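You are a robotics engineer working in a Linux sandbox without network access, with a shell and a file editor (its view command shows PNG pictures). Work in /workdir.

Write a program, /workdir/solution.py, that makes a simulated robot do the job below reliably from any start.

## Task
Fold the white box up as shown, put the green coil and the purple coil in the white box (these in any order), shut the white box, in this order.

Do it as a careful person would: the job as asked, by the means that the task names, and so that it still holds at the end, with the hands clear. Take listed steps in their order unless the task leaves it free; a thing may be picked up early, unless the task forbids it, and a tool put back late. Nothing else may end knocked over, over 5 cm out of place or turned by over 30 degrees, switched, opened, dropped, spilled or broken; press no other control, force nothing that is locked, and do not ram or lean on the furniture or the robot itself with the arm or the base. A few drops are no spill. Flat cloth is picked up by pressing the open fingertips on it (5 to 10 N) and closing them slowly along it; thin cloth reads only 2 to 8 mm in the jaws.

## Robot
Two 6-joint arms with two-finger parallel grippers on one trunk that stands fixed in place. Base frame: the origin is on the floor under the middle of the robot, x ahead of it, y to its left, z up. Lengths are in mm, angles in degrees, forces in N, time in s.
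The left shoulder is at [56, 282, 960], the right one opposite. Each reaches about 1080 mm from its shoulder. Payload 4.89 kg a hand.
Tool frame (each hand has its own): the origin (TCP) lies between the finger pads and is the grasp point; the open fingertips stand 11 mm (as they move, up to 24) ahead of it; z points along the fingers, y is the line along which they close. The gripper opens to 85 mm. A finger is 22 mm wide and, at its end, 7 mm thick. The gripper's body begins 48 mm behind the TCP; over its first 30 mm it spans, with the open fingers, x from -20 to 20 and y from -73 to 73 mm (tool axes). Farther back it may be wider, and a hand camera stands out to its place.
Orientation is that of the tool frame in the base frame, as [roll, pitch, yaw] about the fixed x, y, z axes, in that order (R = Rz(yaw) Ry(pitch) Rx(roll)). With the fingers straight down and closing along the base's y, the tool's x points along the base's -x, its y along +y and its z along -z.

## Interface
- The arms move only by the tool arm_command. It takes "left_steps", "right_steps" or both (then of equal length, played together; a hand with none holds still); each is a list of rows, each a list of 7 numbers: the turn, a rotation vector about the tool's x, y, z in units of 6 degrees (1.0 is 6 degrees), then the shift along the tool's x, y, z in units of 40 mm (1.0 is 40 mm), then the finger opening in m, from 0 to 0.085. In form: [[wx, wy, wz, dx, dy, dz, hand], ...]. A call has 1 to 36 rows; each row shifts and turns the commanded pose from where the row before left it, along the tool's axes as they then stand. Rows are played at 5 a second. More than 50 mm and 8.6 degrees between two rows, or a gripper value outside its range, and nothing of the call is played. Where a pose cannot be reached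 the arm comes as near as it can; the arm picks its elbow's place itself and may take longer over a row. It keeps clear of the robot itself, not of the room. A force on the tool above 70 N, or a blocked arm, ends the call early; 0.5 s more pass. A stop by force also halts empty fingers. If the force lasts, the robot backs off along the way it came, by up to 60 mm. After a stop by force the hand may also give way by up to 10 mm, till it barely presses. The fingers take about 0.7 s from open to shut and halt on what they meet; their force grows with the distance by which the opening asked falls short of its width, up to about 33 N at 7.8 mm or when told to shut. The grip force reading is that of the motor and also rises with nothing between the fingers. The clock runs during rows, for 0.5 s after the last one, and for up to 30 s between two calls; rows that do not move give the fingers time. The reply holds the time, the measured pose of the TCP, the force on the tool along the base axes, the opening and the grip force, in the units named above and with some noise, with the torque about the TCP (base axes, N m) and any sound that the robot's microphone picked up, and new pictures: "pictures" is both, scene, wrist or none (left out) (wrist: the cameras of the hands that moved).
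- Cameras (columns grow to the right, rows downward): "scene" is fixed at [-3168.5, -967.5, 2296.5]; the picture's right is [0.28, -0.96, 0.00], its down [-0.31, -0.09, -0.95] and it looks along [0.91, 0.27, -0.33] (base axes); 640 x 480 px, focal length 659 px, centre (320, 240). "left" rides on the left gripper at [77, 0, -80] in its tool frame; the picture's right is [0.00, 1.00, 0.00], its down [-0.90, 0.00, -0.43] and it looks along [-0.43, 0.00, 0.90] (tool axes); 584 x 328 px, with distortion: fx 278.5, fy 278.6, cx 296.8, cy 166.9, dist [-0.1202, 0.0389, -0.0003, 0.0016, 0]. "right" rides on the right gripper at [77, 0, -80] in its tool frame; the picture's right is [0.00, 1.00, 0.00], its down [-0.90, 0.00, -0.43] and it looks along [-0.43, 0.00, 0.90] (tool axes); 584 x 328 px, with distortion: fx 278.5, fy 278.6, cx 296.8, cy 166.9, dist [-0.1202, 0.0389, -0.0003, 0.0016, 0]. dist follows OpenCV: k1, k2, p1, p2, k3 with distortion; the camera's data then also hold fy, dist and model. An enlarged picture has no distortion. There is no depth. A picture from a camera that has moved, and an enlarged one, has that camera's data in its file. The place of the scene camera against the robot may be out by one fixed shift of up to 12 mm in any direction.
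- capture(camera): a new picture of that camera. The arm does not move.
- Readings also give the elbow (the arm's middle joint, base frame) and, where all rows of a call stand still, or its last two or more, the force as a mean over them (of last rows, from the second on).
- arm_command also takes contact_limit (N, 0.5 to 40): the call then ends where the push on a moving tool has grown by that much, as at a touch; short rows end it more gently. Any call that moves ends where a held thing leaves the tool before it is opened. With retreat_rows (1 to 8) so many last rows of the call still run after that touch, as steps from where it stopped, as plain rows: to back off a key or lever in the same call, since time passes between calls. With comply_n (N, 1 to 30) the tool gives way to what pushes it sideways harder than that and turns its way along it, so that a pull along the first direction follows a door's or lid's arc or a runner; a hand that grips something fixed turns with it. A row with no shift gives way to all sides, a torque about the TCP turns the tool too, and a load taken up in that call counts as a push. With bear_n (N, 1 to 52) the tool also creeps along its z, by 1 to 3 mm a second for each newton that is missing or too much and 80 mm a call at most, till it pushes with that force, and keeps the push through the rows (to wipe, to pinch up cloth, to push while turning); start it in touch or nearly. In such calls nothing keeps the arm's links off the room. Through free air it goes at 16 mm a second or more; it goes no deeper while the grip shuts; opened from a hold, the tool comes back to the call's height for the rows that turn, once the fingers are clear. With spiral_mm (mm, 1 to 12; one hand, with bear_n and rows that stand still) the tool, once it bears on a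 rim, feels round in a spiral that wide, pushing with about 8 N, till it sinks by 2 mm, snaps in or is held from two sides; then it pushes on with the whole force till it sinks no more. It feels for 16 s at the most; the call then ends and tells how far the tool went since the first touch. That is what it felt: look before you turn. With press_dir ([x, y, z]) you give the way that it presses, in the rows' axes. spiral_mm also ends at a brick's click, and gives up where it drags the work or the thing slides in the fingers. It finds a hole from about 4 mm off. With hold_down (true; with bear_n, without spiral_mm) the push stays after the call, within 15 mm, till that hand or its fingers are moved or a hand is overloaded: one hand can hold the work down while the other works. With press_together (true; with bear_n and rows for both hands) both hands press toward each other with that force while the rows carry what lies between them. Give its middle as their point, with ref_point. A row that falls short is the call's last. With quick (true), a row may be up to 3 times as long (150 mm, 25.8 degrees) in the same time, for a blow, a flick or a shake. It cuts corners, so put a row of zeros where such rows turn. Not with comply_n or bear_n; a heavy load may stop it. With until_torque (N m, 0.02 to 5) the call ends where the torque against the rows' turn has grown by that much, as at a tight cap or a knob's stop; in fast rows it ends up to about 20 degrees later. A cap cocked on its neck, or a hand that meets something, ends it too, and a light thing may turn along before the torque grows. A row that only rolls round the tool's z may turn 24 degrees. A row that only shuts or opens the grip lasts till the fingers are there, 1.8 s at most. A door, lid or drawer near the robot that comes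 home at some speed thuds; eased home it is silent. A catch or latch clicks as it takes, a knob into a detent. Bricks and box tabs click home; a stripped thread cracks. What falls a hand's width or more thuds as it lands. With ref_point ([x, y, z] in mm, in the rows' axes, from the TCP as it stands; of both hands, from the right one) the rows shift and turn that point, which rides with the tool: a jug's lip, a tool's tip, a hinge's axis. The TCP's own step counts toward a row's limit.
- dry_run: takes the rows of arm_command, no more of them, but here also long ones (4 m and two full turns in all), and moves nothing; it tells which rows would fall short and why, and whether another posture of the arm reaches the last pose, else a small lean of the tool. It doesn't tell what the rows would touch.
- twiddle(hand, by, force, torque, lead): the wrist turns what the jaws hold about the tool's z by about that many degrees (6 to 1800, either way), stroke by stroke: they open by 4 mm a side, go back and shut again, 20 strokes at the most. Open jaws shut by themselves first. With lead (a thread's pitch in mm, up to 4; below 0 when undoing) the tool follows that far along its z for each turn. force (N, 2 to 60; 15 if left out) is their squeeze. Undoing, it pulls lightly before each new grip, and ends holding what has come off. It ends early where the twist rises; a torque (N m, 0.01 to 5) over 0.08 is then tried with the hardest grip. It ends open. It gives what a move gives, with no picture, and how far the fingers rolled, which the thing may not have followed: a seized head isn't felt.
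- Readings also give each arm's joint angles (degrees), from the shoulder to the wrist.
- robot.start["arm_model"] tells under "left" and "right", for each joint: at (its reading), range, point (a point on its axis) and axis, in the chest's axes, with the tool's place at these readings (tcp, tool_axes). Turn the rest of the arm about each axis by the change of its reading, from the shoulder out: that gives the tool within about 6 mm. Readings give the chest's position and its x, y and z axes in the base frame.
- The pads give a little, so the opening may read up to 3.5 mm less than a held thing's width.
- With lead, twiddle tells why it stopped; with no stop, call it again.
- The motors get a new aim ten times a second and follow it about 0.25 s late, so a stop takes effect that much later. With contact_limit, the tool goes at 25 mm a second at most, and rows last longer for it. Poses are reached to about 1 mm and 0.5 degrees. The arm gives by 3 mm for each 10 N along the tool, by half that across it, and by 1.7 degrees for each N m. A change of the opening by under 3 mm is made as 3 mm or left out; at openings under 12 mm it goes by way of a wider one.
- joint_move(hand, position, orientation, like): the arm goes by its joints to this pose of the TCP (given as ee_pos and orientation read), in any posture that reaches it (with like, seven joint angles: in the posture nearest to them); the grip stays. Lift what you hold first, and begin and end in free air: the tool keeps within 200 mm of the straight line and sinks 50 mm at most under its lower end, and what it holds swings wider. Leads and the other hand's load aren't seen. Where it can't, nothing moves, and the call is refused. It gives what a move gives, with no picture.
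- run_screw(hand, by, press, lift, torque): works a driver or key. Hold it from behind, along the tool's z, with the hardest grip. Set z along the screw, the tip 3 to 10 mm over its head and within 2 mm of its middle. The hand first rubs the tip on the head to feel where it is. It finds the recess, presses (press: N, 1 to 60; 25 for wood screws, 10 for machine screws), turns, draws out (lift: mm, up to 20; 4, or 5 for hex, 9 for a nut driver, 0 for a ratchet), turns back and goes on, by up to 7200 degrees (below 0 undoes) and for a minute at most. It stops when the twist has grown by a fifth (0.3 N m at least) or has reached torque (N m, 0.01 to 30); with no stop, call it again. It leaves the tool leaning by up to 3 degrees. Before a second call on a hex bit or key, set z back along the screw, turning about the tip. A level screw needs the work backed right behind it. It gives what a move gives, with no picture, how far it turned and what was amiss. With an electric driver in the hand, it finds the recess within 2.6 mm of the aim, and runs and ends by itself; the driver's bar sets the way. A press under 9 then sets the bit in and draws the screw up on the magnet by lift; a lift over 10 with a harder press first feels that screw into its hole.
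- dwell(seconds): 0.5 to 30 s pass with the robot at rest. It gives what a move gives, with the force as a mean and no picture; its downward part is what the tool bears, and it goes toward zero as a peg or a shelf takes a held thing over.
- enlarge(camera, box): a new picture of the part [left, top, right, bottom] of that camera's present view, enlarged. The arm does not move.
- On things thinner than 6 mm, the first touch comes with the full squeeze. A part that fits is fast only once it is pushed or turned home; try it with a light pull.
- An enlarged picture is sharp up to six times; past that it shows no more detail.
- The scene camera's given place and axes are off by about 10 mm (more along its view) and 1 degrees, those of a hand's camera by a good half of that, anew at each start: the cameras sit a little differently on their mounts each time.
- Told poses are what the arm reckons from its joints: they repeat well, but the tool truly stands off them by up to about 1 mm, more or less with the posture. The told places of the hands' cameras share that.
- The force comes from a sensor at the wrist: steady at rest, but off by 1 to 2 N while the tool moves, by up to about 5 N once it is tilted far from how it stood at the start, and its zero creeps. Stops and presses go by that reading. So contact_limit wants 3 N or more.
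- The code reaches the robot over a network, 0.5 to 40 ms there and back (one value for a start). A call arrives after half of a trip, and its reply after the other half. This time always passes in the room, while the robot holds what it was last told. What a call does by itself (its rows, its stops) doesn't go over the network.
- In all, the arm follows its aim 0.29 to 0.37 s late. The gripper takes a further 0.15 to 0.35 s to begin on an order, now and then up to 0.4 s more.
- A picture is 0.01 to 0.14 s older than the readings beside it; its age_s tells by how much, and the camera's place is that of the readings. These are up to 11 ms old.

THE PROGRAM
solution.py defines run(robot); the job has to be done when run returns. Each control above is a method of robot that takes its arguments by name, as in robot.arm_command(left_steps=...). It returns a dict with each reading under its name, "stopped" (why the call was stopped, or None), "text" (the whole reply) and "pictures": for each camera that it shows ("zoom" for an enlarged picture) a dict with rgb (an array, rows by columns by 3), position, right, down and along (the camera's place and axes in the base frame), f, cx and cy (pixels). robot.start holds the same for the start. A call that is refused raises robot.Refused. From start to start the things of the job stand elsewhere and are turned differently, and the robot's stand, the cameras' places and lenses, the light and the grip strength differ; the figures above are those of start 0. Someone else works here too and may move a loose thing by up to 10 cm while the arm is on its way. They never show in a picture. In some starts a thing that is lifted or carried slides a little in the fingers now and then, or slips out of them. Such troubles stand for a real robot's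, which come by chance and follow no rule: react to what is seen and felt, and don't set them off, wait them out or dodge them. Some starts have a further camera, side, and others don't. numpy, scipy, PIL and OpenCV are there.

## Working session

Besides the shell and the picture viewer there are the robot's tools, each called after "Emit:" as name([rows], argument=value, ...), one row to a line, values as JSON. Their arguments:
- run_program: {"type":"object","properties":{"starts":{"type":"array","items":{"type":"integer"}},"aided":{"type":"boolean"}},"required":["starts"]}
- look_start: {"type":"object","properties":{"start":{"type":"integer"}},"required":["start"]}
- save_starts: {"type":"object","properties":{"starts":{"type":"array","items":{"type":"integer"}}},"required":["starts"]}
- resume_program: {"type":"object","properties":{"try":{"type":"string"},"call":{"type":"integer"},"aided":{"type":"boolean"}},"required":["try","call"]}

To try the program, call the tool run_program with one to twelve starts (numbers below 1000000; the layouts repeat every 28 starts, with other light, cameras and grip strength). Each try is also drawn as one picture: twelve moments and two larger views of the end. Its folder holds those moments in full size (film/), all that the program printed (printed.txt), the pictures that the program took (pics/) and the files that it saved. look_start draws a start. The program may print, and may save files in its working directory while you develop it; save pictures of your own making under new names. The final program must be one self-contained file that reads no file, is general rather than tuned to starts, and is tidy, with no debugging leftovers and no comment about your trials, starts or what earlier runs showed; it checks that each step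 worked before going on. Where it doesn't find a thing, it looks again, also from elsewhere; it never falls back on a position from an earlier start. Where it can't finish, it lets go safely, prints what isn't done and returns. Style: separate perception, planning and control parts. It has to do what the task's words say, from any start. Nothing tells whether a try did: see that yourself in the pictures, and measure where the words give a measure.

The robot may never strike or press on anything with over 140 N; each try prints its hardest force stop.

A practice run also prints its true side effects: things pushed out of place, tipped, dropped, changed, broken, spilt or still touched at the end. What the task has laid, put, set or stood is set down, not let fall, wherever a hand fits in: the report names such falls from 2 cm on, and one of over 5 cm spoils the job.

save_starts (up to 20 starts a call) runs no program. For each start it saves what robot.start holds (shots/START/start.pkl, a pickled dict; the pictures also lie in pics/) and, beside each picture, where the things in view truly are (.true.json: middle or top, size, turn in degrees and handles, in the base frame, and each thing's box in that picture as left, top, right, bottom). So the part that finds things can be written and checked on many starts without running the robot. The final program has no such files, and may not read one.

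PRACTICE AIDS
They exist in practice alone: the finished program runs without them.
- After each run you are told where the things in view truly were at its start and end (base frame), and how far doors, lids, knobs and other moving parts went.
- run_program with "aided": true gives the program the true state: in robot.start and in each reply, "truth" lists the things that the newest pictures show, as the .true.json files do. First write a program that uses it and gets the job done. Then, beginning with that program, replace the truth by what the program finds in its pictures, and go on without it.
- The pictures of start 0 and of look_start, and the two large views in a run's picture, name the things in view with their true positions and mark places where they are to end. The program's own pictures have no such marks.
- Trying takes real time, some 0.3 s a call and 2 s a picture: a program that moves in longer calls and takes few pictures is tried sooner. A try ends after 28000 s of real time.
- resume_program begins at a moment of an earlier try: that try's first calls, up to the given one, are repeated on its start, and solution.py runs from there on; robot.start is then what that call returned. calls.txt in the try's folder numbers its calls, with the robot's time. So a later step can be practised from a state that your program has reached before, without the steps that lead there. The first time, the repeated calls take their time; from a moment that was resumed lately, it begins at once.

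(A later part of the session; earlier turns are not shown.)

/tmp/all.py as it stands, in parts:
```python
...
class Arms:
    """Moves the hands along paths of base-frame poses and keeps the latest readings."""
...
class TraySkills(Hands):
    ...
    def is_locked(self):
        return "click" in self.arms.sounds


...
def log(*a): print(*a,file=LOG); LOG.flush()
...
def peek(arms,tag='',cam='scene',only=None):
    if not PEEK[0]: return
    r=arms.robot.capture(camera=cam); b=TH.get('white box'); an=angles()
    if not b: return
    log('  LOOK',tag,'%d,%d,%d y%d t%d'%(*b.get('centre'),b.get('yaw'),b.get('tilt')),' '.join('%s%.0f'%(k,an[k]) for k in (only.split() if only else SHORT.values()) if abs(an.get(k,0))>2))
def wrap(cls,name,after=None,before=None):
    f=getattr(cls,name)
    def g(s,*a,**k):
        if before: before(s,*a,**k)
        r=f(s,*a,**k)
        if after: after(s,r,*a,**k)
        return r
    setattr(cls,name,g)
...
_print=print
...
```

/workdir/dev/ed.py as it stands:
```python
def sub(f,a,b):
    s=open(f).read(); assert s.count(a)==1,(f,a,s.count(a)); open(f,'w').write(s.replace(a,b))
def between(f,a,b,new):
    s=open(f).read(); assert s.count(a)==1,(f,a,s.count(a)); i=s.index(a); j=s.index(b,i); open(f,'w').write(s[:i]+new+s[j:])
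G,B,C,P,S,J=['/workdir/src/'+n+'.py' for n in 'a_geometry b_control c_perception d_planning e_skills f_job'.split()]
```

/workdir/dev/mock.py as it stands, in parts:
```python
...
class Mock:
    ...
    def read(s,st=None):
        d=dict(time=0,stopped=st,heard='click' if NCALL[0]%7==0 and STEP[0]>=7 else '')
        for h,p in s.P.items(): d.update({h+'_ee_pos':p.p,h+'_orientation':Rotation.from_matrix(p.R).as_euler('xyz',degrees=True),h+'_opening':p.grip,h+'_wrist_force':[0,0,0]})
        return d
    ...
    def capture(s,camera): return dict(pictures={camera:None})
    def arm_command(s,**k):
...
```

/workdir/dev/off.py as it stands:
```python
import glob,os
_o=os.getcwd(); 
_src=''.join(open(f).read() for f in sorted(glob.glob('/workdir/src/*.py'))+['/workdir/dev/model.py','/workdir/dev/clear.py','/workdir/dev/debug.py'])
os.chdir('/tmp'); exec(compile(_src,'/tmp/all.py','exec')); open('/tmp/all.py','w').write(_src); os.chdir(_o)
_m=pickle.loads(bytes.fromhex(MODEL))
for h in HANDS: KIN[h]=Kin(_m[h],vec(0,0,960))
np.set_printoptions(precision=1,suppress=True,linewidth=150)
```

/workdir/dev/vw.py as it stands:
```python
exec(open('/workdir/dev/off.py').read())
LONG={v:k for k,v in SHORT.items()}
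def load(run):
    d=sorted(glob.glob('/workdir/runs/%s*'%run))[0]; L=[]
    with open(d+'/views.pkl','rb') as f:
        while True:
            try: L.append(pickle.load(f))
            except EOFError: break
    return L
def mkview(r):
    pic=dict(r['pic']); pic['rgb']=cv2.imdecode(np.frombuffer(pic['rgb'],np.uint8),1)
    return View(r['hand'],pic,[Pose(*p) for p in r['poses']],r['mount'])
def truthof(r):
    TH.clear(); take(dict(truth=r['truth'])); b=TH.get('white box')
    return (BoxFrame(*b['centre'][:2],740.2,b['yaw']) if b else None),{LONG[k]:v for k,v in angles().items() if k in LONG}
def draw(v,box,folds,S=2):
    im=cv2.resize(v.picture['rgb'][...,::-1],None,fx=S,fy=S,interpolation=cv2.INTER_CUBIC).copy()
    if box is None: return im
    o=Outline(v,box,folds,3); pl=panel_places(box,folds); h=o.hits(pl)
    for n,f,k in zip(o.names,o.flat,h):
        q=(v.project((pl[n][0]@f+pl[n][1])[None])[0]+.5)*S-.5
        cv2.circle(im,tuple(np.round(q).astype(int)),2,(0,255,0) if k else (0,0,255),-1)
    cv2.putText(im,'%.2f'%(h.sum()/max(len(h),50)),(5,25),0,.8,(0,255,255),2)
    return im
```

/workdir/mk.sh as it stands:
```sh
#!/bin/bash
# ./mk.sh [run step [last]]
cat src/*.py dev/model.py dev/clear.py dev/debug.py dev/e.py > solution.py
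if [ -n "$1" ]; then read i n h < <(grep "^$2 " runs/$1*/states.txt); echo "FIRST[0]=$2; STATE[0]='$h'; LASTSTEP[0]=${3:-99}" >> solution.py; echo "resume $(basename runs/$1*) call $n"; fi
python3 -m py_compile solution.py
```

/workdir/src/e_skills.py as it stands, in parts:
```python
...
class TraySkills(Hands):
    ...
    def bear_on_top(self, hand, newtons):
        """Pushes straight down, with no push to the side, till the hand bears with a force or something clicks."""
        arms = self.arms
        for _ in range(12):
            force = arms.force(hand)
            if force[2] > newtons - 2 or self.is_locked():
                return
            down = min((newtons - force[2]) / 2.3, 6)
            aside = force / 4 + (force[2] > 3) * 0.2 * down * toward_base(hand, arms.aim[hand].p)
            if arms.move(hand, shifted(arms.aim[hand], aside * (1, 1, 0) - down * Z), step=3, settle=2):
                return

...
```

```bash
cd /workdir && for s in 54 55; do echo == $s; sed -n '/STEP 7/,/STEP 8/p' runs/063_start$s/log.txt | grep -v "^park\|^look\|^hold_back" | cut -c1-150; done; cat > dev/t8.py <<'E'
exec(open('/workdir/dev/vw.py').read())
for d in sorted(sum([glob.glob('/workdir/runs/%s*'%a) for a in sys.argv[1:]],[])):
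    L=load(d.split('/')[-1]); out=[]
    for r in L:
        b,g=truthof(r)
        if g.get('wall top',0)>60 and 'inner wall' in g: out.append('%.0f/%.0f'%(g['wall top'],g['inner wall']))
    lg=open(d+'/log.txt').read()
    _print(d.split('/')[-1],out[:1],out[-1:],re.findall(r'(\w+):\d+ #.*F(\[[^\]]*\]) o.*\] +(.*click.*)',lg), lg.count('lock_front:')//1)
E
python3 dev/t8.py 058 060 063
```

```text
== 54
== STEP 7 roll and lock the front wall call 203
tip_front_over:988 #211 t=504 R p[662.9,-130.7,859.1] e[-0.2,0.1,0.1] F[-0.4,0.3,1.9] o50.2 | oF[-3.5,0.9,20.1]  
tip_front_over:988 #212 t=506 R p[663.3,-131.3,821.2] e[0.2,-0.5,0.7] F[-0.4,0.4,2.5] o50.2 | oF[-2.6,-0.5,19.3]  
tip_front_over:989 #213 t=512 R p[669.3,31.3,802.8] e[0.5,-0.5,1.9] F[0.3,-2.0,5.8] o51.3 | oF[-2.2,-0.0,19.2]  
tip_front_over:991 #214 t=515 R p[669.2,31.0,791.6] e[0.5,0.3,2.4] F[0.5,-0.7,5.4] o48.6 | oF[-1.9,0.1,19.1]  
roll_front:1005 #216 t=518 R p[669.3,30.6,790.4] e[0.6,0.1,2.8] F[0.4,1.0,6.9] o37.2 | oF[-2.2,-0.1,19.5]  
roll_front:1005 #217 t=520 R p[669.2,30.3,788.4] e[0.5,0.6,1.9] F[1.1,0.2,4.1] o26.2 | oF[-2.0,0.0,19.6]  
roll_front:1005 #218 t=523 R p[668.8,29.4,786.6] e[0.1,0.3,1.3] F[0.9,0.6,3.8] o19.4 | oF[-1.9,-0.0,19.4]  
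roll_front:1005 #220 t=527 R p[668.3,28.9,784.9] e[-0.3,0.4,0.2] F[-1.0,-0.1,0.7] o13.3 | oF[-1.7,0.2,19.3]  
lock_front:1022 #221 t=529 R p[669.1,29.2,784.5] e[0.5,0.7,-0.2] F[0.2,0.9,0.4] o18.2 | oF[-1.6,-0.1,19.4]  
lock_front:1023 #222 t=532 R p[650.1,29.4,788.1] e[0.2,0.5,0.3] F[1.9,3.2,0.6] o18.2 | oF[-1.5,-0.5,19.3]  
lock_front:1026 #223 t=534 R p[650.0,28.0,788.0] e[0.1,-0.9,0.2] F[2.1,0.7,2.0] o9.1 | oF[-1.6,-0.1,19.3]  
lock_front:1031 #225 t=536 L p[702.3,175.3,838.7] e[-0.2,-0.7,-0.3] F[0.4,0.5,-0.2] o73.0 | oF[0.7,0.6,0.5]  
lock_front:1031 #226 t=538 L p[731.4,30.6,839.1] e[-0.3,0.5,0.1] F[-0.7,1.0,0.3] o0.0 | oF[1.0,1.0,0.1]  
lock_front:1031 #227 t=539 L p[731.8,30.5,828.2] e[0.1,0.4,0.7] F[0.7,0.1,0.0] o0.0 | oF[0.9,0.4,-0.1]  
bear_on_top:1016 #228 t=541 L p[732.7,30.7,822.1] e[0.8,0.6,0.6] F[0.2,0.2,0.7] o0.0 | oF[1.0,0.7,0.2]  
bear_on_top:1016 #229 t=543 L p[732.8,30.5,820.0] e[0.8,0.3,4.5] F[-1.7,1.0,8.0] o0.0 | oF[1.7,0.3,0.4]  
bear_on_top:1016 #230 t=544 L p[732.5,30.7,819.7] e[2.0,-0.4,10.2] F[1.4,-0.1,18.6] o0.0 | oF[2.3,0.3,0.1]  
bear_on_top:1016 #231 t=546 L p[732.5,30.8,819.5] e[2.7,-0.8,16.0] F[-1.2,-1.1,29.7] o0.0 | oF[2.9,0.7,0.1]  
bear_on_top:1016 #232 t=548 L p[732.2,31.0,819.2] e[3.6,-0.9,21.0] F[-1.9,0.4,38.5] o0.0 | oF[3.3,0.7,0.2]  
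bear_on_top:1016 #233 t=549 L p[732.1,31.0,819.1] e[4.3,-1.1,22.5] F[-0.2,0.8,40.4] o0.0 | oF[3.2,0.4,0.2]  
lock_front:1033 #234 t=551 R p[649.4,28.5,788.7] e[-0.5,-0.2,0.5] F[1.4,0.6,-0.5] o14.4 | oF[0.2,0.5,40.1]  
bear_on_top:1016 #235 t=552 L p[731.9,30.9,818.9] e[5.1,-2.0,28.3] F[0.8,-0.8,51.3] o0.0 | oF[0.9,0.6,-0.1]  
bear_on_top:1016 #236 t=554 L p[731.9,31.0,818.8] e[5.8,-2.2,33.7] F[-0.7,-2.0,60.8] o0.0 | oF[1.0,0.6,-0.1]  
bear_on_top:1016 #237 t=555 L p[731.8,30.9,818.7] e[6.1,-2.0,35.0] F[0.0,0.7,64.7] o0.0 | oF[1.0,0.6,-0.1]  
lock_front:1035 #238 t=558 L p[732.2,31.1,827.9] e[0.5,1.0,0.4] F[0.3,0.3,-0.5] o0.0 | oF[1.0,0.7,0.1]  
lock_front:1026 #239 t=565 R p[649.1,28.2,789.0] e[-0.8,-0.5,0.8] F[0.9,0.7,0.2] o9.1 | oF[0.3,0.3,-0.5]  
lock_front:1031 #240 t=566 L p[732.1,31.2,839.1] e[-0.1,0.1,0.1] F[-0.1,-0.2,-0.9] o0.0 | oF[0.8,0.6,-0.1]  
lock_front:1031 #241 t=567 L p[718.5,30.2,838.3] e[-0.3,-0.4,-0.7] F[0.1,0.4,0.2] o0.0 | oF[0.6,0.7,0.0]  
lock_front:1031 #242 t=568 L p[718.7,30.4,827.4] e[-0.1,-0.2,-0.1] F[0.0,0.1,0.8] o0.0 | oF[0.6,0.5,0.1]  
bear_on_top:1016 #243 t=570 L p[718.6,30.4,821.2] e[-0.2,-0.2,-0.3] F[-0.2,0.1,1.2] o0.0 | oF[0.8,0.5,-0.2]  
bear_on_top:1016 #244 t=572 L p[718.8,30.3,820.4] e[0.1,-0.3,4.9] F[-2.3,1.2,10.5] o0.0 | oF[1.1,0.4,-0.0]  
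bear_on_top:1016 #245 t=574 L p[718.8,30.5,819.6] e[1.7,-1.0,10.1] F[-2.5,1.3,20.7] o0.0 | oF[1.6,0.3,-0.0]  
bear_on_top:1016 #246 t=576 L p[718.6,31.5,817.5] e[3.2,-1.0,14.0] F[0.7,1.1,28.4] o0.0 | oF[1.3,-1.7,-0.1]  click, click
lock_front:1033 #247 t=578 R p[648.5,29.0,789.0] e[-1.4,0.3,0.8] F[1.1,0.2,-1.2] o13.7 | oF[1.1,1.3,26.9]  
lock_front:1035 #248 t=579 L p[718.8,30.1,827.3] e[0.0,-0.5,-0.2] F[0.1,0.6,-0.4] o0.0 | oF[1.0,0.8,0.0]  
lock_front:1446 #249 t=580 L p[718.6,30.1,858.7] e[-0.2,0.0,-0.3] F[0.2,0.1,-0.3] o0.0 | oF[1.0,0.9,-0.1]  
unclamp_front:911 #250 t=582 R p[648.9,29.0,788.7] e[-1.0,0.3,0.5] F[0.9,0.9,0.0] o29.6 | oF[0.3,0.2,0.0]  
unclamp_front:912 #251 t=583 R p[595.4,30.0,834.0] e[-0.9,-0.6,0.8] F[0.9,0.7,-0.2] o29.6 | oF[0.4,0.4,-0.3]  
  SEE [698.2,100.6,739.0] y-2.1 err [-0.8,0.6,-2.0] -0.1 sup0.97 
== STEP 8 fold the lid's flap call 257
== 55
== STEP 7 roll and lock the front wall call 195
tip_front_over:988 #203 t=470 R p[608.8,-127.2,860.3] e[0.4,-0.9,0.4] F[0.7,-0.5,1.0] o50.3 | oF[-2.1,1.4,18.9]  
tip_front_over:988 #204 t=472 R p[608.3,-127.4,822.1] e[-0.1,-1.1,0.6] F[0.7,0.1,0.9] o50.3 | oF[-2.3,1.8,19.2]  
tip_front_over:989 #205 t=478 R p[620.4,34.3,803.8] e[-0.4,-1.6,2.0] F[1.2,-1.3,3.7] o50.7 | oF[-1.7,-0.5,19.0]  
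tip_front_over:991 #206 t=481 R p[620.3,33.7,792.6] e[-0.4,-1.1,2.4] F[1.3,-0.2,3.8] o48.5 | oF[-1.6,-0.4,19.0]  
roll_front:1005 #207 t=483 R p[620.4,32.8,789.9] e[-0.3,-1.8,1.3] F[0.7,-0.1,2.9] o38.5 | oF[-1.5,-0.5,19.0]  
roll_front:1005 #208 t=485 R p[620.0,33.8,789.2] e[-0.6,-0.1,1.8] F[1.5,3.5,1.6] o27.8 | oF[-1.5,-0.7,19.0]  
roll_front:1005 #209 t=487 R p[620.1,34.1,788.9] e[-0.5,0.9,2.6] F[1.2,6.8,3.2] o20.7 | oF[-1.4,-1.2,18.9]  
roll_front:1005 #210 t=490 R p[620.4,34.2,787.5] e[-0.1,1.6,1.9] F[1.2,8.2,2.0] o17.0 | oF[-1.4,-1.8,18.9]  
lock_front:1022 #211 t=493 R p[620.9,35.4,787.7] e[0.4,2.8,2.1] F[0.0,2.1,0.5] o20.0 | oF[-1.4,-1.5,18.9]  
lock_front:1023 #213 t=496 R p[602.3,34.4,789.8] e[0.6,0.6,1.1] F[3.5,3.5,3.7] o19.2 | oF[-0.8,-1.5,18.7]  
lock_front:1026 #214 t=498 R p[602.2,33.9,789.9] e[0.5,0.1,1.2] F[2.5,1.6,4.3] o15.5 | oF[-0.8,-1.5,18.6]  
lock_front:1029 #215 t=501 R p[601.7,34.7,790.4] e[-0.0,0.9,1.7] F[1.5,-0.2,1.6] o17.8 | oF[-0.8,-1.1,18.5]  
lock_front:1026 #216 t=503 R p[602.2,33.8,790.5] e[0.5,0.0,1.8] F[-0.3,-0.6,0.8] o15.2 | oF[-0.7,-0.9,18.5]  
lock_front:1029 #217 t=505 R p[602.2,34.8,790.2] e[0.5,1.0,1.5] F[1.1,-0.2,1.1] o17.8 | oF[-0.7,-1.0,18.4]  
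lock_front:1026 #218 t=507 R p[602.2,33.7,790.3] e[0.5,-0.1,1.6] F[1.3,-1.5,0.7] o14.8 | oF[-0.7,-0.8,18.4]  
lock_front:1029 #219 t=509 R p[602.4,34.6,790.0] e[0.7,0.8,1.3] F[0.1,-1.1,0.9] o17.8 | oF[-0.6,-0.9,18.4]  
lock_front:1031 #221 t=511 L p[661.4,178.5,840.1] e[0.3,0.4,0.2] F[0.3,0.1,-0.7] o74.4 | oF[0.1,-2.2,0.2]  
lock_front:1031 #222 t=513 L p[682.8,30.8,839.6] e[-0.8,-0.9,-0.3] F[-0.2,0.1,0.0] o0.0 | oF[-0.4,-1.9,0.8]  
lock_front:1031 #223 t=514 L p[683.0,31.4,828.3] e[-0.6,-0.3,-0.2] F[0.5,0.1,0.3] o0.0 | oF[-0.1,-2.4,0.7]  
bear_on_top:1016 #224 t=516 L p[683.0,31.3,822.9] e[-0.7,-0.4,0.4] F[0.4,0.5,1.1] o0.0 | oF[-0.0,-2.2,0.5]  
bear_on_top:1016 #225 t=517 L p[683.1,31.3,822.5] e[-0.7,-0.5,6.0] F[-2.5,2.1,12.1] o0.0 | oF[0.6,-2.3,0.2]  
bear_on_top:1016 #226 t=519 L p[682.9,31.2,822.1] e[0.7,-1.8,11.6] F[-2.7,1.2,23.4] o0.0 | oF[1.4,-2.5,0.3]  
bear_on_top:1016 #227 t=520 L p[682.9,32.1,821.7] e[2.4,-1.8,17.2] F[-0.4,0.7,34.0] o0.0 | oF[1.5,-3.7,0.3]  
bear_on_top:1016 #229 t=524 L p[683.1,34.2,818.6] e[3.3,-0.2,17.6] F[-0.3,2.1,37.2] o0.0 | oF[0.0,-4.9,1.1]  
bear_on_top:1016 #230 t=525 L p[683.1,34.2,818.5] e[3.7,-1.0,19.6] F[-1.8,2.6,41.4] o0.0 | oF[0.1,-4.9,0.7]  
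lock_front:1033 #231 t=527 R p[602.9,32.5,790.4] e[0.3,-0.2,-0.4] F[0.2,-5.0,0.6] o15.5 | oF[-1.8,2.5,41.3]  
bear_on_top:1016 #232 t=528 L p[683.0,34.4,818.2] e[5.1,-2.1,25.3] F[-1.7,-0.7,52.1] o0.0 | oF[0.7,-4.9,0.2]  
bear_on_top:1016 #233 t=530 L p[682.7,34.3,818.0] e[6.0,-2.5,30.2] F[0.1,0.5,61.0] o0.0 | oF[1.1,-5.0,-0.1]  
bear_on_top:1016 #234 t=531 L p[682.7,34.3,817.9] e[6.3,-2.8,31.4] F[-0.2,0.9,63.1] o0.0 | oF[1.2,-5.1,-0.2]  
lock_front:1035 #235 t=533 L p[684.4,31.7,826.3] e[0.8,0.0,-2.2] F[0.7,0.2,-0.3] o0.0 | oF[0.7,-2.9,0.7]  
lock_front:1026 #236 t=535 R p[603.1,32.8,789.7] e[0.5,0.1,-1.1] F[0.5,-2.7,0.5] o9.2 | oF[0.5,0.4,-0.5]  
lock_front:1031 #237 t=536 L p[684.3,31.7,839.8] e[-0.1,0.0,-0.1] F[0.6,-0.2,-0.4] o0.0 | oF[0.7,-2.5,0.5]  
lock_front:1031 #238 t=537 L p[670.2,33.0,840.0] e[-0.5,0.3,0.1] F[0.6,0.1,0.0] o0.0 | oF[0.4,-2.6,0.7]  
lock_front:1031 #239 t=538 L p[670.8,33.0,828.7] e[0.1,0.3,0.2] F[0.3,0.1,0.1] o0.0 | oF[0.6,-2.5,0.3]  
bear_on_top:1016 #240 t=540 L p[670.8,32.9,822.5] e[0.1,0.2,0.0] F[0.6,0.2,0.2] o0.0 | oF[0.5,-2.6,0.5]  
bear_on_top:1016 #241 t=542 L p[670.9,32.8,820.0] e[0.0,0.1,3.5] F[-0.7,0.6,5.8] o0.0 | oF[1.1,-2.9,0.7]  
bear_on_top:1016 #242 t=543 L p[670.7,32.8,819.7] e[1.0,-0.7,9.2] F[-0.6,-0.4,17.6] o0.0 | oF[2.0,-2.9,0.4]  
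bear_on_top:1016 #243 t=545 L p[670.5,32.8,819.3] e[2.0,-1.3,14.8] F[-0.7,1.2,29.4] o0.0 | oF[2.5,-2.9,0.3]  
bear_on_top:1016 #244 t=546 L p[670.6,33.5,817.9] e[3.2,-1.5,18.9] F[-0.7,0.9,37.5] o0.0 | oF[2.8,-2.6,0.4]  click, click
lock_front:1033 #245 t=548 R p[602.6,32.8,790.1] e[0.0,0.1,-0.7] F[1.1,-2.8,-0.3] o13.7 | oF[-0.6,1.7,36.4]  
lock_front:1035 #246 t=549 L p[670.3,33.2,828.5] e[-0.4,0.5,0.0] F[-0.2,0.5,-0.1] o0.0 | oF[0.2,-2.4,-0.2]  
lock_front:1446 #247 t=550 L p[670.1,33.1,860.0] e[-0.2,-0.1,0.1] F[0.6,-0.3,-0.2] o0.0 | oF[0.1,-2.4,0.0]  
unclamp_front:911 #248 t=552 R p[603.2,32.8,789.6] e[0.6,0.1,-1.2] F[0.2,-2.3,-0.1] o29.6 | oF[0.5,-0.3,-0.2]  
unclamp_front:912 #249 t=554 R p[550.1,37.0,835.5] e[0.6,0.1,-0.8] F[0.7,-2.2,0.2] o29.6 | oF[0.5,-0.4,-0.2]  
  SEE [657.6,103.6,739.9] y-4.4 err [0.6,0.6,-1.1] -0.4 sup0.96 
== STEP 8 fold the lid's flap call 255
058_start14 ['93/86'] ['89/90'] [('bear_on_top', '[-0.8,1.4,46.4]', 'click, click')] 9
058_start20 ['90/89'] ['86/93'] [('lock_front', '[0.8,1.1,-0.8]', 'click, click')] 15
058_start24 ['88/91'] ['84/95'] [('bear_on_top', '[-0.5,0.4,36.8]', 'click, click')] 15
058_start25 ['89/90'] ['85/94'] [('lock_front', '[2.5,0.8,0.5]', 'click, click')] 9
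058_start4 ['90/89'] ['86/93'] [('bear_on_top', '[1.8,0.6,37.4]', 'click, click')] 15
058_start6 ['90/89'] ['86/93'] [('lock_front', '[-0.1,1.1,0.7]', 'click, click')] 9
058_start8 ['90/89'] ['87/92'] [('lock_front', '[-1.7,-0.7,-2.2]', 'click, click')] 9
060_start30 ['90/89'] ['86/93'] [('lock_front', '[1.0,-0.0,-1.0]', 'click, click')] 9
060_start31 ['91/88'] ['88/91'] [('lock_front', '[3.7,0.2,-1.6]', 'click, click')] 9
060_start33 ['93/86'] ['89/90'] [('bear_on_top', '[-1.0,1.2,47.5]', 'click, click')] 9
060_start35 ['93/86'] ['90/89'] [('bear_on_top', '[-0.1,1.4,47.0]', 'click, click')] 9
060_start38 ['93/86'] ['90/90'] [('bear_on_top', '[-0.4,0.5,49.9]', 'click, click')] 9
060_start41 ['90/89'] ['87/92'] [('lock_front', '[2.0,2.4,0.0]', 'click, click')] 9
060_start43 ['93/86'] ['89/90'] [('bear_on_top', '[-2.2,1.4,48.0]', 'click, click')] 9
060_start44 ['91/89'] ['87/92'] [('lock_front', '[-0.3,-3.0,2.4]', 'click, click')] 9
063_start45 ['93/86'] ['90/90'] [('bear_on_top', '[-0.8,1.5,47.7]', 'click, click')] 9
063_start46 ['93/86'] ['90/90'] [('bear_on_top', '[-1.2,1.2,48.3]', 'click, click')] 9
063_start47 ['89/90'] ['86/94'] [('bear_on_top', '[-1.0,1.0,36.4]', 'click, click')] 19
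063_start49 ['93/86'] ['90/89'] [('bear_on_top', '[0.6,1.0,47.5]', 'click, click')] 9
063_start50 ['91/88'] ['88/92'] [('lock_front', '[-0.4,-1.7,-3.0]', 'click, click')] 9
063_start51 ['93/86'] ['89/90'] [('bear_on_top', '[0.8,0.9,48.5]', 'click, click')] 9
063_start54 ['86/94'] ['82/97'] [('bear_on_top', '[0.7,1.1,28.4]', 'click, click')] 15
063_start55 ['88/92'] ['83/96'] [('bear_on_top', '[-0.7,0.9,37.5]', 'click, click')] 20
```

```bash
cd /workdir && cat > dev/e.py <<'E'
def run(robot):
    log(robot.start['text'])
    arms=Arms(robot)
    peek(arms,'start')
    for i in range(12):
        r=robot.arm_command(left_steps=[[0,0,0,0,0,0,0.074]])
        log(r['time'],r['right_wrist_force'],r['right_ft_torque'],r['right_opening'],r['right_grip_force'],r['left_wrist_force'],r['stopped'])
    peek(arms,'end')
    robot.capture(camera='left'); robot.capture(camera='right')
E
./mk.sh; sed -n 192,197p runs/063_start47/calls.txt; sed -n 194,215p runs/063_start47/log.txt | cut -c1-150; grep -n -E "SEE" runs/063_start47/log.txt | sed -n 9,20p | cut -c1-150
```

```text
192 451.4 s arm_command
193 453.2 s arm_command
194 454.6 s arm_command
195 455.4 s arm_command
196 457.3 s arm_command
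197 459.0 s arm_command
drag:816 #204 t=479 L p[642.2,104.2,859.9] e[0.3,-0.2,0.1] F[0.9,-0.6,0.0] o0.0 | oF[0.0,-0.2,-0.7]  
drag:816 #205 t=483 L p[641.7,105.1,776.7] e[-0.2,0.7,0.3] F[0.1,-1.1,0.4] o0.0 | oF[0.2,-0.4,-0.9]  
drag:817 #206 t=485 L p[642.0,104.9,766.6] e[0.1,0.5,-9.8] F[-3.0,0.7,11.2] o0.0 | oF[0.3,-0.1,-0.6]  
drag:819 #207 t=488 L p[644.1,156.1,766.2] e[0.9,-1.9,-0.4] F[-0.1,-6.5,12.8] o0.0 | oF[0.3,-0.1,-0.5]  
drag:820 #208 t=490 L p[642.6,157.2,854.3] e[-1.5,1.1,-5.5] F[0.7,-0.7,-0.6] o0.0 | oF[-0.2,-0.2,-0.2]  
drag:820 #209 t=490 L p[642.8,157.1,859.2] e[0.2,-0.1,-0.6] F[0.3,-0.8,-1.0] o0.0 | oF[-0.1,-0.2,-0.2]  
look:615 #210 t=492 L p[642.4,158.2,980.2] e[-0.4,1.1,0.4] F[0.6,-0.6,-0.9] o0.0 | oF[0.3,-0.3,-0.3]  
look:616 #211 t=494 L p[692.4,139.3,980.0] e[0.9,-0.7,0.1] F[-0.3,0.4,-0.0] o85.0 | oF[-0.0,0.1,-0.1]  
  SEE [644.5,100.9,739.8] y-0.3 err [0.5,-0.1,-1.2] -0.3 sup0.97 ls88/87 rs87/86 fw53/48 wt20/39 iw87/68
hold_back_ears:969 #213 t=500 L p[644.5,177.7,860.1] e[-0.4,0.8,0.3] F[0.5,-0.9,0.1] o85.0 | oF[0.3,-0.4,-0.4]  
hold_back_ears:969 #214 t=502 L p[644.4,177.7,814.5] e[-0.5,0.8,-0.3] F[0.7,-0.9,-0.1] o85.0 | oF[0.1,0.0,-0.3]  
hold_back_ears:970 #215 t=504 L p[644.9,177.5,800.3] e[-0.0,0.6,-14.5] F[0.5,-0.4,2.7] o85.0 | oF[0.0,-0.2,-0.2]  
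hold_back_ears:971 #216 t=507 L p[645.6,177.4,802.3] e[0.7,-0.1,2.0] F[-2.3,1.2,20.8] o78.8 | oF[0.0,-0.1,-0.3]  
catch_front:999 #217 t=511 R p[617.2,-3.5,859.8] e[1.4,-0.1,-0.0] F[-1.4,0.1,-1.7] o85.0 | oF[-1.9,0.1,20.2]  
catch_front:999 #218 t=514 R p[617.2,-4.0,791.3] e[1.4,-0.6,-0.6] F[-1.6,0.0,-0.4] o85.0 | oF[-1.6,0.4,19.8]  
catch_front:1000 #219 t=519 R p[618.0,29.6,789.4] e[2.0,-0.8,-0.6] F[-1.7,-2.1,-1.3] o47.2 | oF[-1.2,0.3,20.0]  
roll_front:1005 #220 t=521 R p[617.5,29.0,787.6] e[1.5,-1.2,-0.8] F[-1.8,-2.7,-1.0] o35.5 | oF[-1.2,0.4,20.1]  
roll_front:1005 #221 t=523 R p[617.7,29.0,787.3] e[1.7,-0.5,-0.0] F[0.2,0.1,1.4] o26.0 | oF[-1.1,0.2,20.1]  
roll_front:1005 #223 t=526 R p[616.7,29.0,786.3] e[0.7,0.2,0.2] F[1.6,1.6,-0.8] o18.5 | oF[-1.1,-0.7,20.1]  
roll_front:1005 #224 t=528 R p[616.3,28.8,785.5] e[0.3,0.6,0.0] F[2.5,3.8,-0.3] o13.2 | oF[-1.1,-0.8,20.2]  
lock_front:1022 #225 t=531 R p[615.9,29.1,785.5] e[-0.1,0.9,0.0] F[0.1,1.6,-0.5] o18.5 | oF[-1.1,-1.0,20.1]  
lock_front:1023 #226 t=534 R p[597.1,28.7,788.8] e[-0.1,0.6,0.2] F[1.6,3.2,-0.3] o18.8 | oF[-1.0,-1.6,20.1]  
126:  SEE [652.0,102.1,739.8] y-0.4 err [-0.0,0.1,-0.2] -0.4 sup0.90 ls83/82 rs82/81 lbe85/86 rbe84/86
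136:  SEE [652.3,101.3,739.8] y-0.5 err [0.3,0.3,-0.2] -0.5 sup0.89 
149:  SEE [653.2,101.7,739.8] y-0.9 err [0.2,0.7,-0.2] 0.1 sup0.94 ls81/81 rs81/80 lfe84/87 rfe84/86
163:  SEE [653.9,102.6,739.8] y-1.0 err [-0.1,-0.4,-0.2] 0.0 sup0.96 fw48/47 iw25/16
193:  SEE [642.0,54.4,739.8] y0.1 err [0.0,0.4,-1.2] 0.1 sup0.92 ls88/87 rs87/86 fw24/48 wt0/39 iw68/68
202:  SEE [644.5,100.9,739.8] y-0.3 err [0.5,-0.1,-1.2] -0.3 sup0.97 ls88/87 rs87/86 fw53/48 wt20/39 iw87/68
250:  SEE [645.4,100.8,739.8] y-0.3 err [1.4,-0.2,-1.2] -0.3 sup0.85 
257:  SEE [645.4,101.5,739.8] y-0.3 err [1.4,0.5,-1.2] -0.3 sup0.86 
269:  SEE [645.7,101.7,739.8] y-0.3 err [0.7,0.7,-1.2] -0.3 sup0.87 lf72/71
282:  SEE [646.1,102.2,739.8] y0.1 err [-0.9,0.2,-1.2] 0.1 sup0.89 rlw97/97
297:  SEE [648.2,102.0,739.8] y-0.4 err [1.2,1.0,-1.2] 0.6 sup0.96 llw97/96
304:  SEE [646.7,100.9,739.8] y-0.9 err [-0.3,-0.1,-1.2] 0.1 sup0.80 
```

Emit:
resume_program(try="063_start47", call=194, aided=true)

```text
start 47: the program ran to its end; ended at 465 s after 16 calls; force stops 0; side effects: strap box front is still touched; strap box inner is still touched; picture: runs/064_start47/film.png
truly, at the start (base frame, mm): white box middle [773.0, 176.0, 741.0], turned 0.0 degrees; coil middle [805.0, -236.0, 752.0], turned 105.0 degrees; white box inside top [773.0, 177.0, 743.0], turned 0.0 degrees; coil middle [972.0, -4.0, 752.0], turned -103.0 degrees; white box left back ear middle [670.0, 277.0, 741.0], turned to 0.0 degrees (shut 90.0, open 0.0); white box left lid wing middle [680.0, 377.0, 741.0], turned to 0.0 degrees (shut 90.0, open 0.0); white box left side middle [670.0, 175.0, 741.0], turned to -0.0 degrees (shut 90.0, open 0.0); white box back wall middle [772.0, 278.0, 741.0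], turned to -0.0 degrees (shut 90.0, open 0.0); white box lid middle [771.0, 375.0, 741.0], turned to 0.0 degrees (shut 90.0, open 0.0); white box lid flap middle [771.0, 467.0, 741.0], turned to 0.0 degrees (shut 90.0, open 0.0); white box left front ear middle [671.0, 72.0, 741.0], turned to -0.0 degrees (shut 90.0, open 0.0); white box right lid wing middle [863.0, 378.0, 741.0], turned to 0.0 degrees (shut 90.0, open 0.0); white box right back ear middle [874.0, 278.0, 741.0], turned to 0.0 degrees (shut 90.0, open 0.0); white box front wall middle [773.0, 73.0, 741.0], turned to -0.0 degrees (shut 90.0, open 0.0); white box right side middle [875.0, 176.0, 741.0], turned to -0.0 degrees (shut 90.0, open 0.0); white box wall top middle [773.0, 44.0, 741.0], turned to -0.0 degrees (shut 90.0, open 0.0)
truly, at the end (base frame, mm): white box middle [654.0, 102.0, 742.0], turned -1.0 degrees; coil middle [805.0, -236.0, 752.0], turned 105.0 degrees; white box inside top [654.0, 104.0, 743.0], turned -1.0 degrees; coil middle [874.0, -50.0, 752.0], turned -103.0 degrees; white box left front ear middle [606.0, 30.0, 766.0], turned to 89.8 degrees (shut 90.0, open 0.0); white box wall top middle [652.0, 29.0, 794.0], turned to 64.3 degrees (shut 90.0, open 0.0); white box inner wall middle [652.0, 32.0, 770.0], turned to 115.5 degrees (shut 90.0, open 0.0); white box front wall middle [652.0, 26.0, 767.0], turned to 90.3 degrees (shut 90.0, open 0.0); white box right back ear middle [702.0, 177.0, 767.0], turned to 85.3 degrees (shut 90.0, open 0.0); white box left back ear middle [607.0, 178.0, 766.0], turned to 86.0 degrees (shut 90.0, open 0.0); white box left side middle [578.0, 104.0, 767.0], turned to 91.5 degrees (shut 90.0, open 0.0); white box back wall middle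 [655.0, 205.0, 742.0], turned to -0.0 degrees (shut 90.0, open 0.0); white box right front ear middle [699.0, 28.0, 767.0], turned to 89.8 degrees (shut 90.0, open 0.0); white box right side middle [729.0, 101.0, 768.0], turned to 91.6 degrees (shut 90.0, open 0.0); white box lid middle [657.0, 302.0, 742.0], turned to 0.0 degrees (shut 90.0, open 0.0); white box right lid wing middle [748.0, 303.0, 742.0], turned to 0.0 degrees (shut 90.0, open 0.0)
truly, parts that move: white box left back ear turns from 90 (shut) to 0 (open) degrees: 0 at the start, -28.1 to 160.7 on the way, 86 at the end; white box left lid wing turns from 90 (shut) to 0 (open) degrees: 0 at the start, 0 to 0 on the way, 0 at the end; white box left side turns from 90 (shut) to 0 (open) degrees: -0 at the start, -0 to 146.9 on the way, 91.5 at the end; white box back wall turns from 90 (shut) to 0 (open) degrees: -0 at the start, -0 to 0.1 on the way, -0 at the end; white box lid turns from 90 (shut) to 0 (open) degrees: 0 at the start, 0 to 0 on the way, 0 at the end; white box lid flap turns from 90 (shut) to 0 (open) degrees: 0 at the start, 0 to 0 on the way, 0 at the end; white box left front ear turns from 90 (shut) to 0 (open) degrees: -0 at the start, -28.1 to 161.2 on the way, 89.8 at the end; white box right lid wing turns from 90 (shut) to 0 (open) degrees: 0 at the start, 0 to 0 on the way, 0 at the end
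```

```bash
cd /workdir && cut -c1-200 runs/064_start47/log.txt | grep -v "^truth" | head -60
```

```text
time: 454.6
left_ee_pos: [655.3, 178.1, 830.4]
left_orientation: [-179.8, 0.2, 89.1]
left_wrist_force: [0.4, -0.1, -1.1]
left_ft_torque: [0.02, 0.05, -0.01]
left_opening: 74.0
left_grip_force: 0.0
left_joint angles: [10.0, 32.0, 0.0, 97.3, 129.1, 89.8, -80.9]
left_elbow: [280.0, 374.0, 1320.2]
right_ee_pos: [605.8, 30.2, 788.4]
right_orientation: [-179.9, 49.8, 179.1]
right_wrist_force: [1.7, 1.1, 0.1]
right_ft_torque: [-0.09, -0.1, -0.1]
right_opening: 9.2
right_grip_force: 25.2
right_joint angles: [38.1, 50.1, 0.0, 105.2, 197.8, 118.8, 27.6]
right_elbow: [312.1, -213.0, 1232.8]
left joints allow a turn about the tool's z of: [90.0, -250.0]
chest position: [-0.1, -0.0, 960.0]
chest axes: [[1.0, 0.0, 0.0], [0.0, 1.0, 0.0], [0.0, 0.0, 1.0]]
head pan, tilt: [7.7, 37.5]
stopped in row 2 (left hand): the held thing left the tool; the commanded pose is now the measured one
  LOOK start 654,102,742 y-1 t0 ls92 rs92 lfe90 rfe90 lbe86 rbe85 fw90 wt66 iw114
455.5 [-0.2, 0.4, 0.4] [-0.06, -0.08, -0.03] 9.5 28.7 [1.1, -0.2, -1.4] None
456.4 [0.8, 0.9, -1.6] [-0.08, -0.12, -0.04] 9.2 25.2 [0.9, -0.3, -1.0] None
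457.2 [0.5, 0.7, -1.6] [-0.08, -0.13, -0.03] 9.2 25.0 [0.8, -0.2, -0.9] None
458.1 [1.0, 0.7, -1.2] [-0.07, -0.06, -0.03] 9.2 24.5 [0.7, -0.3, -1.1] None
458.9 [0.8, 0.8, -1.4] [-0.09, -0.1, -0.04] 9.2 24.5 [0.8, -0.1, -1.1] None
459.8 [0.9, 0.5, -1.4] [-0.05, -0.07, -0.01] 9.2 24.8 [0.6, -0.3, -1.2] None
460.6 [0.6, 0.7, -1.4] [-0.07, -0.11, -0.03] 9.2 25.1 [0.9, -0.2, -0.9] None
461.5 [0.9, 0.8, -1.4] [-0.07, -0.09, -0.05] 9.2 24.4 [1.0, -0.3, -1.0] None
462.3 [0.8, 0.8, -1.2] [-0.08, -0.09, -0.06] 9.2 25.2 [0.9, -0.2, -1.0] None
463.2 [0.8, 1.1, -1.3] [-0.1, -0.09, -0.1] 9.2 24.8 [0.6, -0.3, -1.1] None
464.1 [0.6, 0.5, -1.5] [-0.06, -0.11, -0.01] 9.2 25.0 [0.8, -0.2, -0.8] None
464.9 [0.4, 0.7, -1.1] [-0.06, -0.11, -0.04] 9.2 24.8 [0.9, -0.2, -0.9] None
  LOOK end 654,102,742 y-1 t0 ls92 rs92 lfe90 rfe90 lbe86 rbe85 fw90 wt64 iw116
```

```bash
cd /workdir && python3 - <<'E'
exec(open('dev/ed.py').read())
sub(S,'''        """Pushes straight down, with no push to the side, till the hand bears with a force or something clicks."""
        arms = self.arms
        for _ in range(12):
            force = arms.force(hand)
            if force[2] > newtons - 2 or self.is_locked():
                return
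''','''        """Pushes straight down with a force and no push to the side; less will do once the tabs have clicked."""
        arms = self.arms
        for _ in range(12):
            force = arms.force(hand)
            if self.is_locked():
                newtons = min(newtons, 50)
            if force[2] > newtons - 2:
                return
''')
E
cat > dev/e.py <<'E'
wrap(Skills,'bear_on_top',lambda s,r,*a:peek(s.arms,'borne',only='wt iw fw ls rs'))
for n_ in ('unclamp_front','clamp_front','fold_ear','tuck_flap','fold_flap','carry_coil'): wrap(Skills,n_,lambda s,r,*a,n_=n_,**k:peek(s.arms,n_,only='wt iw fw ls rs'))
E
./mk.sh 063_start54 7 14
```

```text
resume 063_start54 call 203
```

Emit:
resume_program(try="063_start54", call=203, aided=true)

```text
start 54: the program ran to its end; ended at 1005 s after 215 calls; force stops 0; side effects: none; picture: runs/065_start54/film.png
truly, at the start (base frame, mm): white box middle [755.0, 78.0, 741.0], turned -18.0 degrees; coil middle [736.0, -208.0, 752.0], turned -119.0 degrees; white box inside top [756.0, 80.0, 743.0], turned -18.0 degrees; coil middle [990.0, 28.0, 752.0], turned 64.0 degrees; white box left back ear middle [689.0, 206.0, 741.0], turned to 0.0 degrees (shut 90.0, open 0.0); white box left side middle [658.0, 109.0, 741.0], turned to -0.0 degrees (shut 90.0, open 0.0); white box left lid wing middle [729.0, 299.0, 741.0], turned to 0.0 degrees (shut 90.0, open 0.0); white box inner wall middle [707.0, -74.0, 741.0], turned to 0.0 degrees (shut 90.0, open 0.0); white box wall top middle [716.0, -47.0, 741.0], turned to -0.0 degrees (shut 90.0, open 0.0); white box left front ear middle [627.0, 11.0, 741.0], turned to -0.0 degrees (shut 90.0, open 0.0); white box back wall middle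 [786.0, 175.0, 741.0], turned to -0.0 degrees (shut 90.0, open 0.0); white box front wall middle [724.0, -20.0, 741.0], turned to -0.0 degrees (shut 90.0, open 0.0); white box lid middle [816.0, 268.0, 741.0], turned to 0.0 degrees (shut 90.0, open 0.0); white box right front ear middle [821.0, -51.0, 741.0], turned to -0.0 degrees (shut 90.0, open 0.0); white box lid flap middle [843.0, 356.0, 741.0], turned to 0.0 degrees (shut 90.0, open 0.0)
truly, at the end (base frame, mm): white box middle [729.0, 99.0, 741.0], turned -4.0 degrees; coil middle [759.0, 99.0, 755.0], turned -123.0 degrees; white box inside top [729.0, 100.0, 743.0], turned -4.0 degrees; coil middle [697.0, 102.0, 755.0], turned 41.0 degrees; white box left back ear middle [686.0, 174.0, 767.0], turned to 91.6 degrees (shut 90.0, open 0.0); white box back wall middle [734.0, 176.0, 767.0], turned to 87.7 degrees (shut 90.0, open 0.0); white box left lid wing middle [659.0, 107.0, 773.0], turned to 96.7 degrees (shut 90.0, open 0.0); white box left side middle [653.0, 103.0, 767.0], turned to 90.7 degrees (shut 90.0, open 0.0); white box right back ear middle [781.0, 168.0, 767.0], turned to 91.3 degrees (shut 90.0, open 0.0); carton middle [690.0, -650.0, 744.0], turned -88.0 degrees; white box lid middle [729.0, 106.0, 792.0], turned to 92.5 degrees (shut 90.0, open 0.0)
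truly, parts that move: white box left back ear turns from 90 (shut) to 0 (open) degrees: 0 at the start, -29.8 to 165.7 on the way, 91.6 at the end; white box left side turns from 90 (shut) to 0 (open) degrees: -0 at the start, -0.6 to 147.2 on the way, 90.7 at the end; white box left lid wing turns from 90 (shut) to 0 (open) degrees: 0 at the start, -0.9 to 162.7 on the way, 96.7 at the end; white box inner wall turns from 90 (shut) to 0 (open) degrees: 0 at the start, 0 to 115 on the way, 90.6 at the end; white box wall top turns from 90 (shut) to 0 (open) degrees: -0 at the start, -1.2 to 93.5 on the way, 88.6 at the end; white box left front ear turns from 90 (shut) to 0 (open) degrees: -0 at the start, -29.9 to 162.8 on the way, 89.6 at the end; white box back wall turns from 90 (shut) to 0 (open) degrees: -0 at the start, -0.2 to 90.6 on the way, 87.7 at the end; white box front wall turns from 90 (shut) to 0 (open) degrees: -0 at the start, -0.1 to 93 on the way, 89.4 at the end
The box is folded, holds both coils and is shut.
```

```bash
cd /workdir && grep -E "LOOK|bear_on_top|click|PRINT|STEP" runs/065*/log.txt | cut -c1-150
```

```text
== STEP 7 roll and lock the front wall call 203
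bear_on_top:1018 #227 t=537 L p[731.1,29.1,822.7] e[-0.6,-0.8,1.2] F[0.4,0.6,0.4] o0.0 | oF[0.8,0.9,0.2]  
bear_on_top:1018 #228 t=538 L p[731.0,29.7,820.0] e[-0.8,-0.4,4.5] F[-1.7,1.1,7.6] o0.0 | oF[1.5,0.6,0.5]  
bear_on_top:1018 #229 t=540 L p[730.9,29.8,819.8] e[0.6,-1.1,10.3] F[-1.4,0.4,17.0] o0.0 | oF[2.3,0.6,0.1]  
bear_on_top:1018 #230 t=542 L p[730.8,30.0,819.5] e[1.9,-1.6,16.0] F[-0.9,-1.0,27.5] o0.0 | oF[2.9,1.0,0.1]  
bear_on_top:1018 #231 t=544 L p[730.5,30.1,819.2] e[2.8,-1.9,21.7] F[0.5,0.5,38.0] o0.0 | oF[3.2,1.0,0.1]  
bear_on_top:1018 #232 t=545 L p[730.5,30.1,819.1] e[3.0,-2.2,23.3] F[-0.5,1.2,41.7] o0.0 | oF[3.3,0.8,0.1]  
  LOOK borne 701,101,742 y-2 t0 wt69 iw111 fw90 ls92 rs92
bear_on_top:1018 #235 t=548 L p[730.7,31.5,816.6] e[4.3,-1.6,26.8] F[0.6,2.1,48.3] o0.0 | oF[1.0,1.1,-0.2]  click, click
  LOOK borne 701,101,742 y-2 t0 wt94 iw87 fw90 ls91 rs91
  LOOK unclamp_front 701,101,742 y-2 t0 wt92 iw87 fw90 ls91 rs91
== STEP 8 fold the lid's flap call 247
  LOOK fold_flap 701,101,742 y-2 t0 wt92 iw87 fw90 ls91 rs91
== STEP 9 fold the far wing call 267
== STEP 10 fold the near wing call 280
== STEP 11 raise the lid call 295
  LOOK clamp_front 703,101,742 y-3 t0 wt92 iw88 fw90 ls91 rs91
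  LOOK fold_ear 703,101,742 y-4 t0 wt92 iw88 fw90 ls91 rs91
  LOOK fold_ear 703,101,742 y-3 t0 wt92 iw89 fw90 ls91 rs91
  LOOK unclamp_front 703,101,741 y-3 t0 wt90 iw89 fw90 ls91
== STEP 12 put the coils in the box call 338
  LOOK carry_coil 703,101,741 y-3 t0 wt90 iw89 fw90 ls91 rs91
  LOOK carry_coil 703,101,741 y-3 t0 wt90 iw89 fw90 ls91 rs91
== STEP 13 shut the box call 374
  LOOK clamp_front 703,102,742 y-3 t0 wt90 iw90 fw90 ls91 rs91
  LOOK unclamp_front 703,100,741 y-4 t0 wt89 iw91 ls91 rs91
  LOOK tuck_flap 703,100,741 y-3 t0 wt89 iw91 fw89 ls91 rs91
== STEP 14 push the box back from the table's edge call 410
  PRINT The box is folded, holds both coils and is shut.
```

```bash
cd /workdir && ls runs | tail -3 && grep -n -A14 "def bear_on_top" src/e_skills.py && cat dev/e.py && ./mk.sh 063_start55 7 7
```

```text
063_start55
064_start47
065_start54
252:    def bear_on_top(self, hand, newtons):
253-        """Pushes straight down with a force and no push to the side; less will do once the tabs have clicked."""
254-        arms = self.arms
255-        for _ in range(12):
256-            force = arms.force(hand)
257-            if self.is_locked():
258-                newtons = min(newtons, 50)
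259-            if force[2] > newtons - 2:
260-                return
261-            down = min((newtons - force[2]) / 2.3, 6)
262-            aside = force / 4 + (force[2] > 3) * 0.2 * down * toward_base(hand, arms.aim[hand].p)
263-            if arms.move(hand, shifted(arms.aim[hand], aside * (1, 1, 0) - down * Z), step=3, settle=2):
264-                return
265-
266-    def lock_front(self):
wrap(Skills,'bear_on_top',lambda s,r,*a:peek(s.arms,'borne',only='wt iw fw ls rs'))
for n_ in ('unclamp_front','clamp_front','fold_ear','tuck_flap','fold_flap','carry_coil'): wrap(Skills,n_,lambda s,r,*a,n_=n_,**k:peek(s.arms,n_,only='wt iw fw ls rs'))
resume 063_start55 call 195
```

Emit:
resume_program(try="063_start55", call=195, aided=true)

```text
start 55: the program ran to its end; ended at 571 s after 68 calls; force stops 0; side effects: none; picture: runs/066_start55/film.png
truly, at the start (base frame, mm): white box middle [820.0, 145.0, 741.0], turned -4.0 degrees; coil middle [653.0, 23.0, 752.0], turned 57.0 degrees; white box inside top [820.0, 147.0, 743.0], turned -4.0 degrees; coil middle [681.0, -73.0, 752.0], turned -87.0 degrees; carton middle [640.0, -500.0, 744.0], turned -88.0 degrees; white box left lid wing middle [743.0, 354.0, 741.0], turned to 0.0 degrees (shut 90.0, open 0.0); white box left back ear middle [725.0, 254.0, 741.0], turned to 0.0 degrees (shut 90.0, open 0.0); white box inner wall middle [809.0, -14.0, 741.0], turned to 0.0 degrees (shut 90.0, open 0.0); white box left side middle [718.0, 152.0, 741.0], turned to -0.0 degrees (shut 90.0, open 0.0); white box wall top middle [811.0, 15.0, 741.0], turned to -0.0 degrees (shut 90.0, open 0.0); white box lid middle [834.0, 344.0, 741.0], turned to 0.0 degrees (shut 90.0, open 0.0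); white box back wall middle [827.0, 247.0, 741.0], turned to -0.0 degrees (shut 90.0, open 0.0); white box lid flap middle [840.0, 436.0, 741.0], turned to 0.0 degrees (shut 90.0, open 0.0); white box left front ear middle [712.0, 50.0, 741.0], turned to -0.0 degrees (shut 90.0, open 0.0); white box front wall middle [813.0, 43.0, 741.0], turned to -0.0 degrees (shut 90.0, open 0.0)
truly, at the end (base frame, mm): white box middle [656.0, 103.0, 742.0], turned -4.0 degrees; coil middle [798.0, -185.0, 752.0], turned 57.0 degrees; white box inside top [656.0, 105.0, 743.0], turned -4.0 degrees; coil middle [679.0, -186.0, 752.0], turned -87.0 degrees; white box right back ear middle [710.0, 175.0, 767.0], turned to 84.6 degrees (shut 90.0, open 0.0); white box right side middle [733.0, 98.0, 767.0], turned to 89.4 degrees (shut 90.0, open 0.0); white box wall top middle [651.0, 30.0, 793.0], turned to 90.0 degrees (shut 90.0, open 0.0); white box left back ear middle [613.0, 183.0, 767.0], turned to 83.3 degrees (shut 90.0, open 0.0); white box inner wall middle [651.0, 34.0, 767.0], turned to 89.2 degrees (shut 90.0, open 0.0); white box front wall middle [651.0, 26.0, 767.0], turned to 89.4 degrees (shut 90.0, open 0.0); white box left side middle [580.0, 109.0, 767.0], turned to 89.4 degrees (shut 90.0, open 0.0); white box back wall middle [663.0, 205.0, 742.0], turned to 0.0 degrees (shut 90.0, open 0.0); white box lid middle [670.0, 302.0, 742.0], turned to -0.0 degrees (shut 90.0, open 0.0); white box right lid wing middle [762.0, 298.0, 742.0], turned to 0.0 degrees (shut 90.0, open 0.0); white box left lid wing middle [579.0, 312.0, 742.0], turned to 0.0 degrees (shut 90.0, open 0.0); carton middle [640.0, -500.0, 744.0], turned -88.0 degrees
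truly, parts that move: white box left lid wing turns from 90 (shut) to 0 (open) degrees: 0 at the start, 0 to 0 on the way, 0 at the end; white box left back ear turns from 90 (shut) to 0 (open) degrees: 0 at the start, -28.2 to 159.5 on the way, 83.3 at the end; white box inner wall turns from 90 (shut) to 0 (open) degrees: 0 at the start, 0 to 139.6 on the way, 89.2 at the end; white box left side turns from 90 (shut) to 0 (open) degrees: -0 at the start, -0.5 to 146.9 on the way, 89.4 at the end; white box wall top turns from 90 (shut) to 0 (open) degrees: -0 at the start, -1.2 to 91.3 on the way, 90 at the end; white box lid turns from 90 (shut) to 0 (open) degrees: 0 at the start, 0 to 0.1 on the way, -0 at the end; white box back wall turns from 90 (shut) to 0 (open) degrees: -0 at the start, -0.2 to 0.2 on the way, 0 at the end; white box lid flap turns from 90 (shut) to 0 (open) degrees: 0 at the start, 0 to 0 on the way, 0 at the end
```

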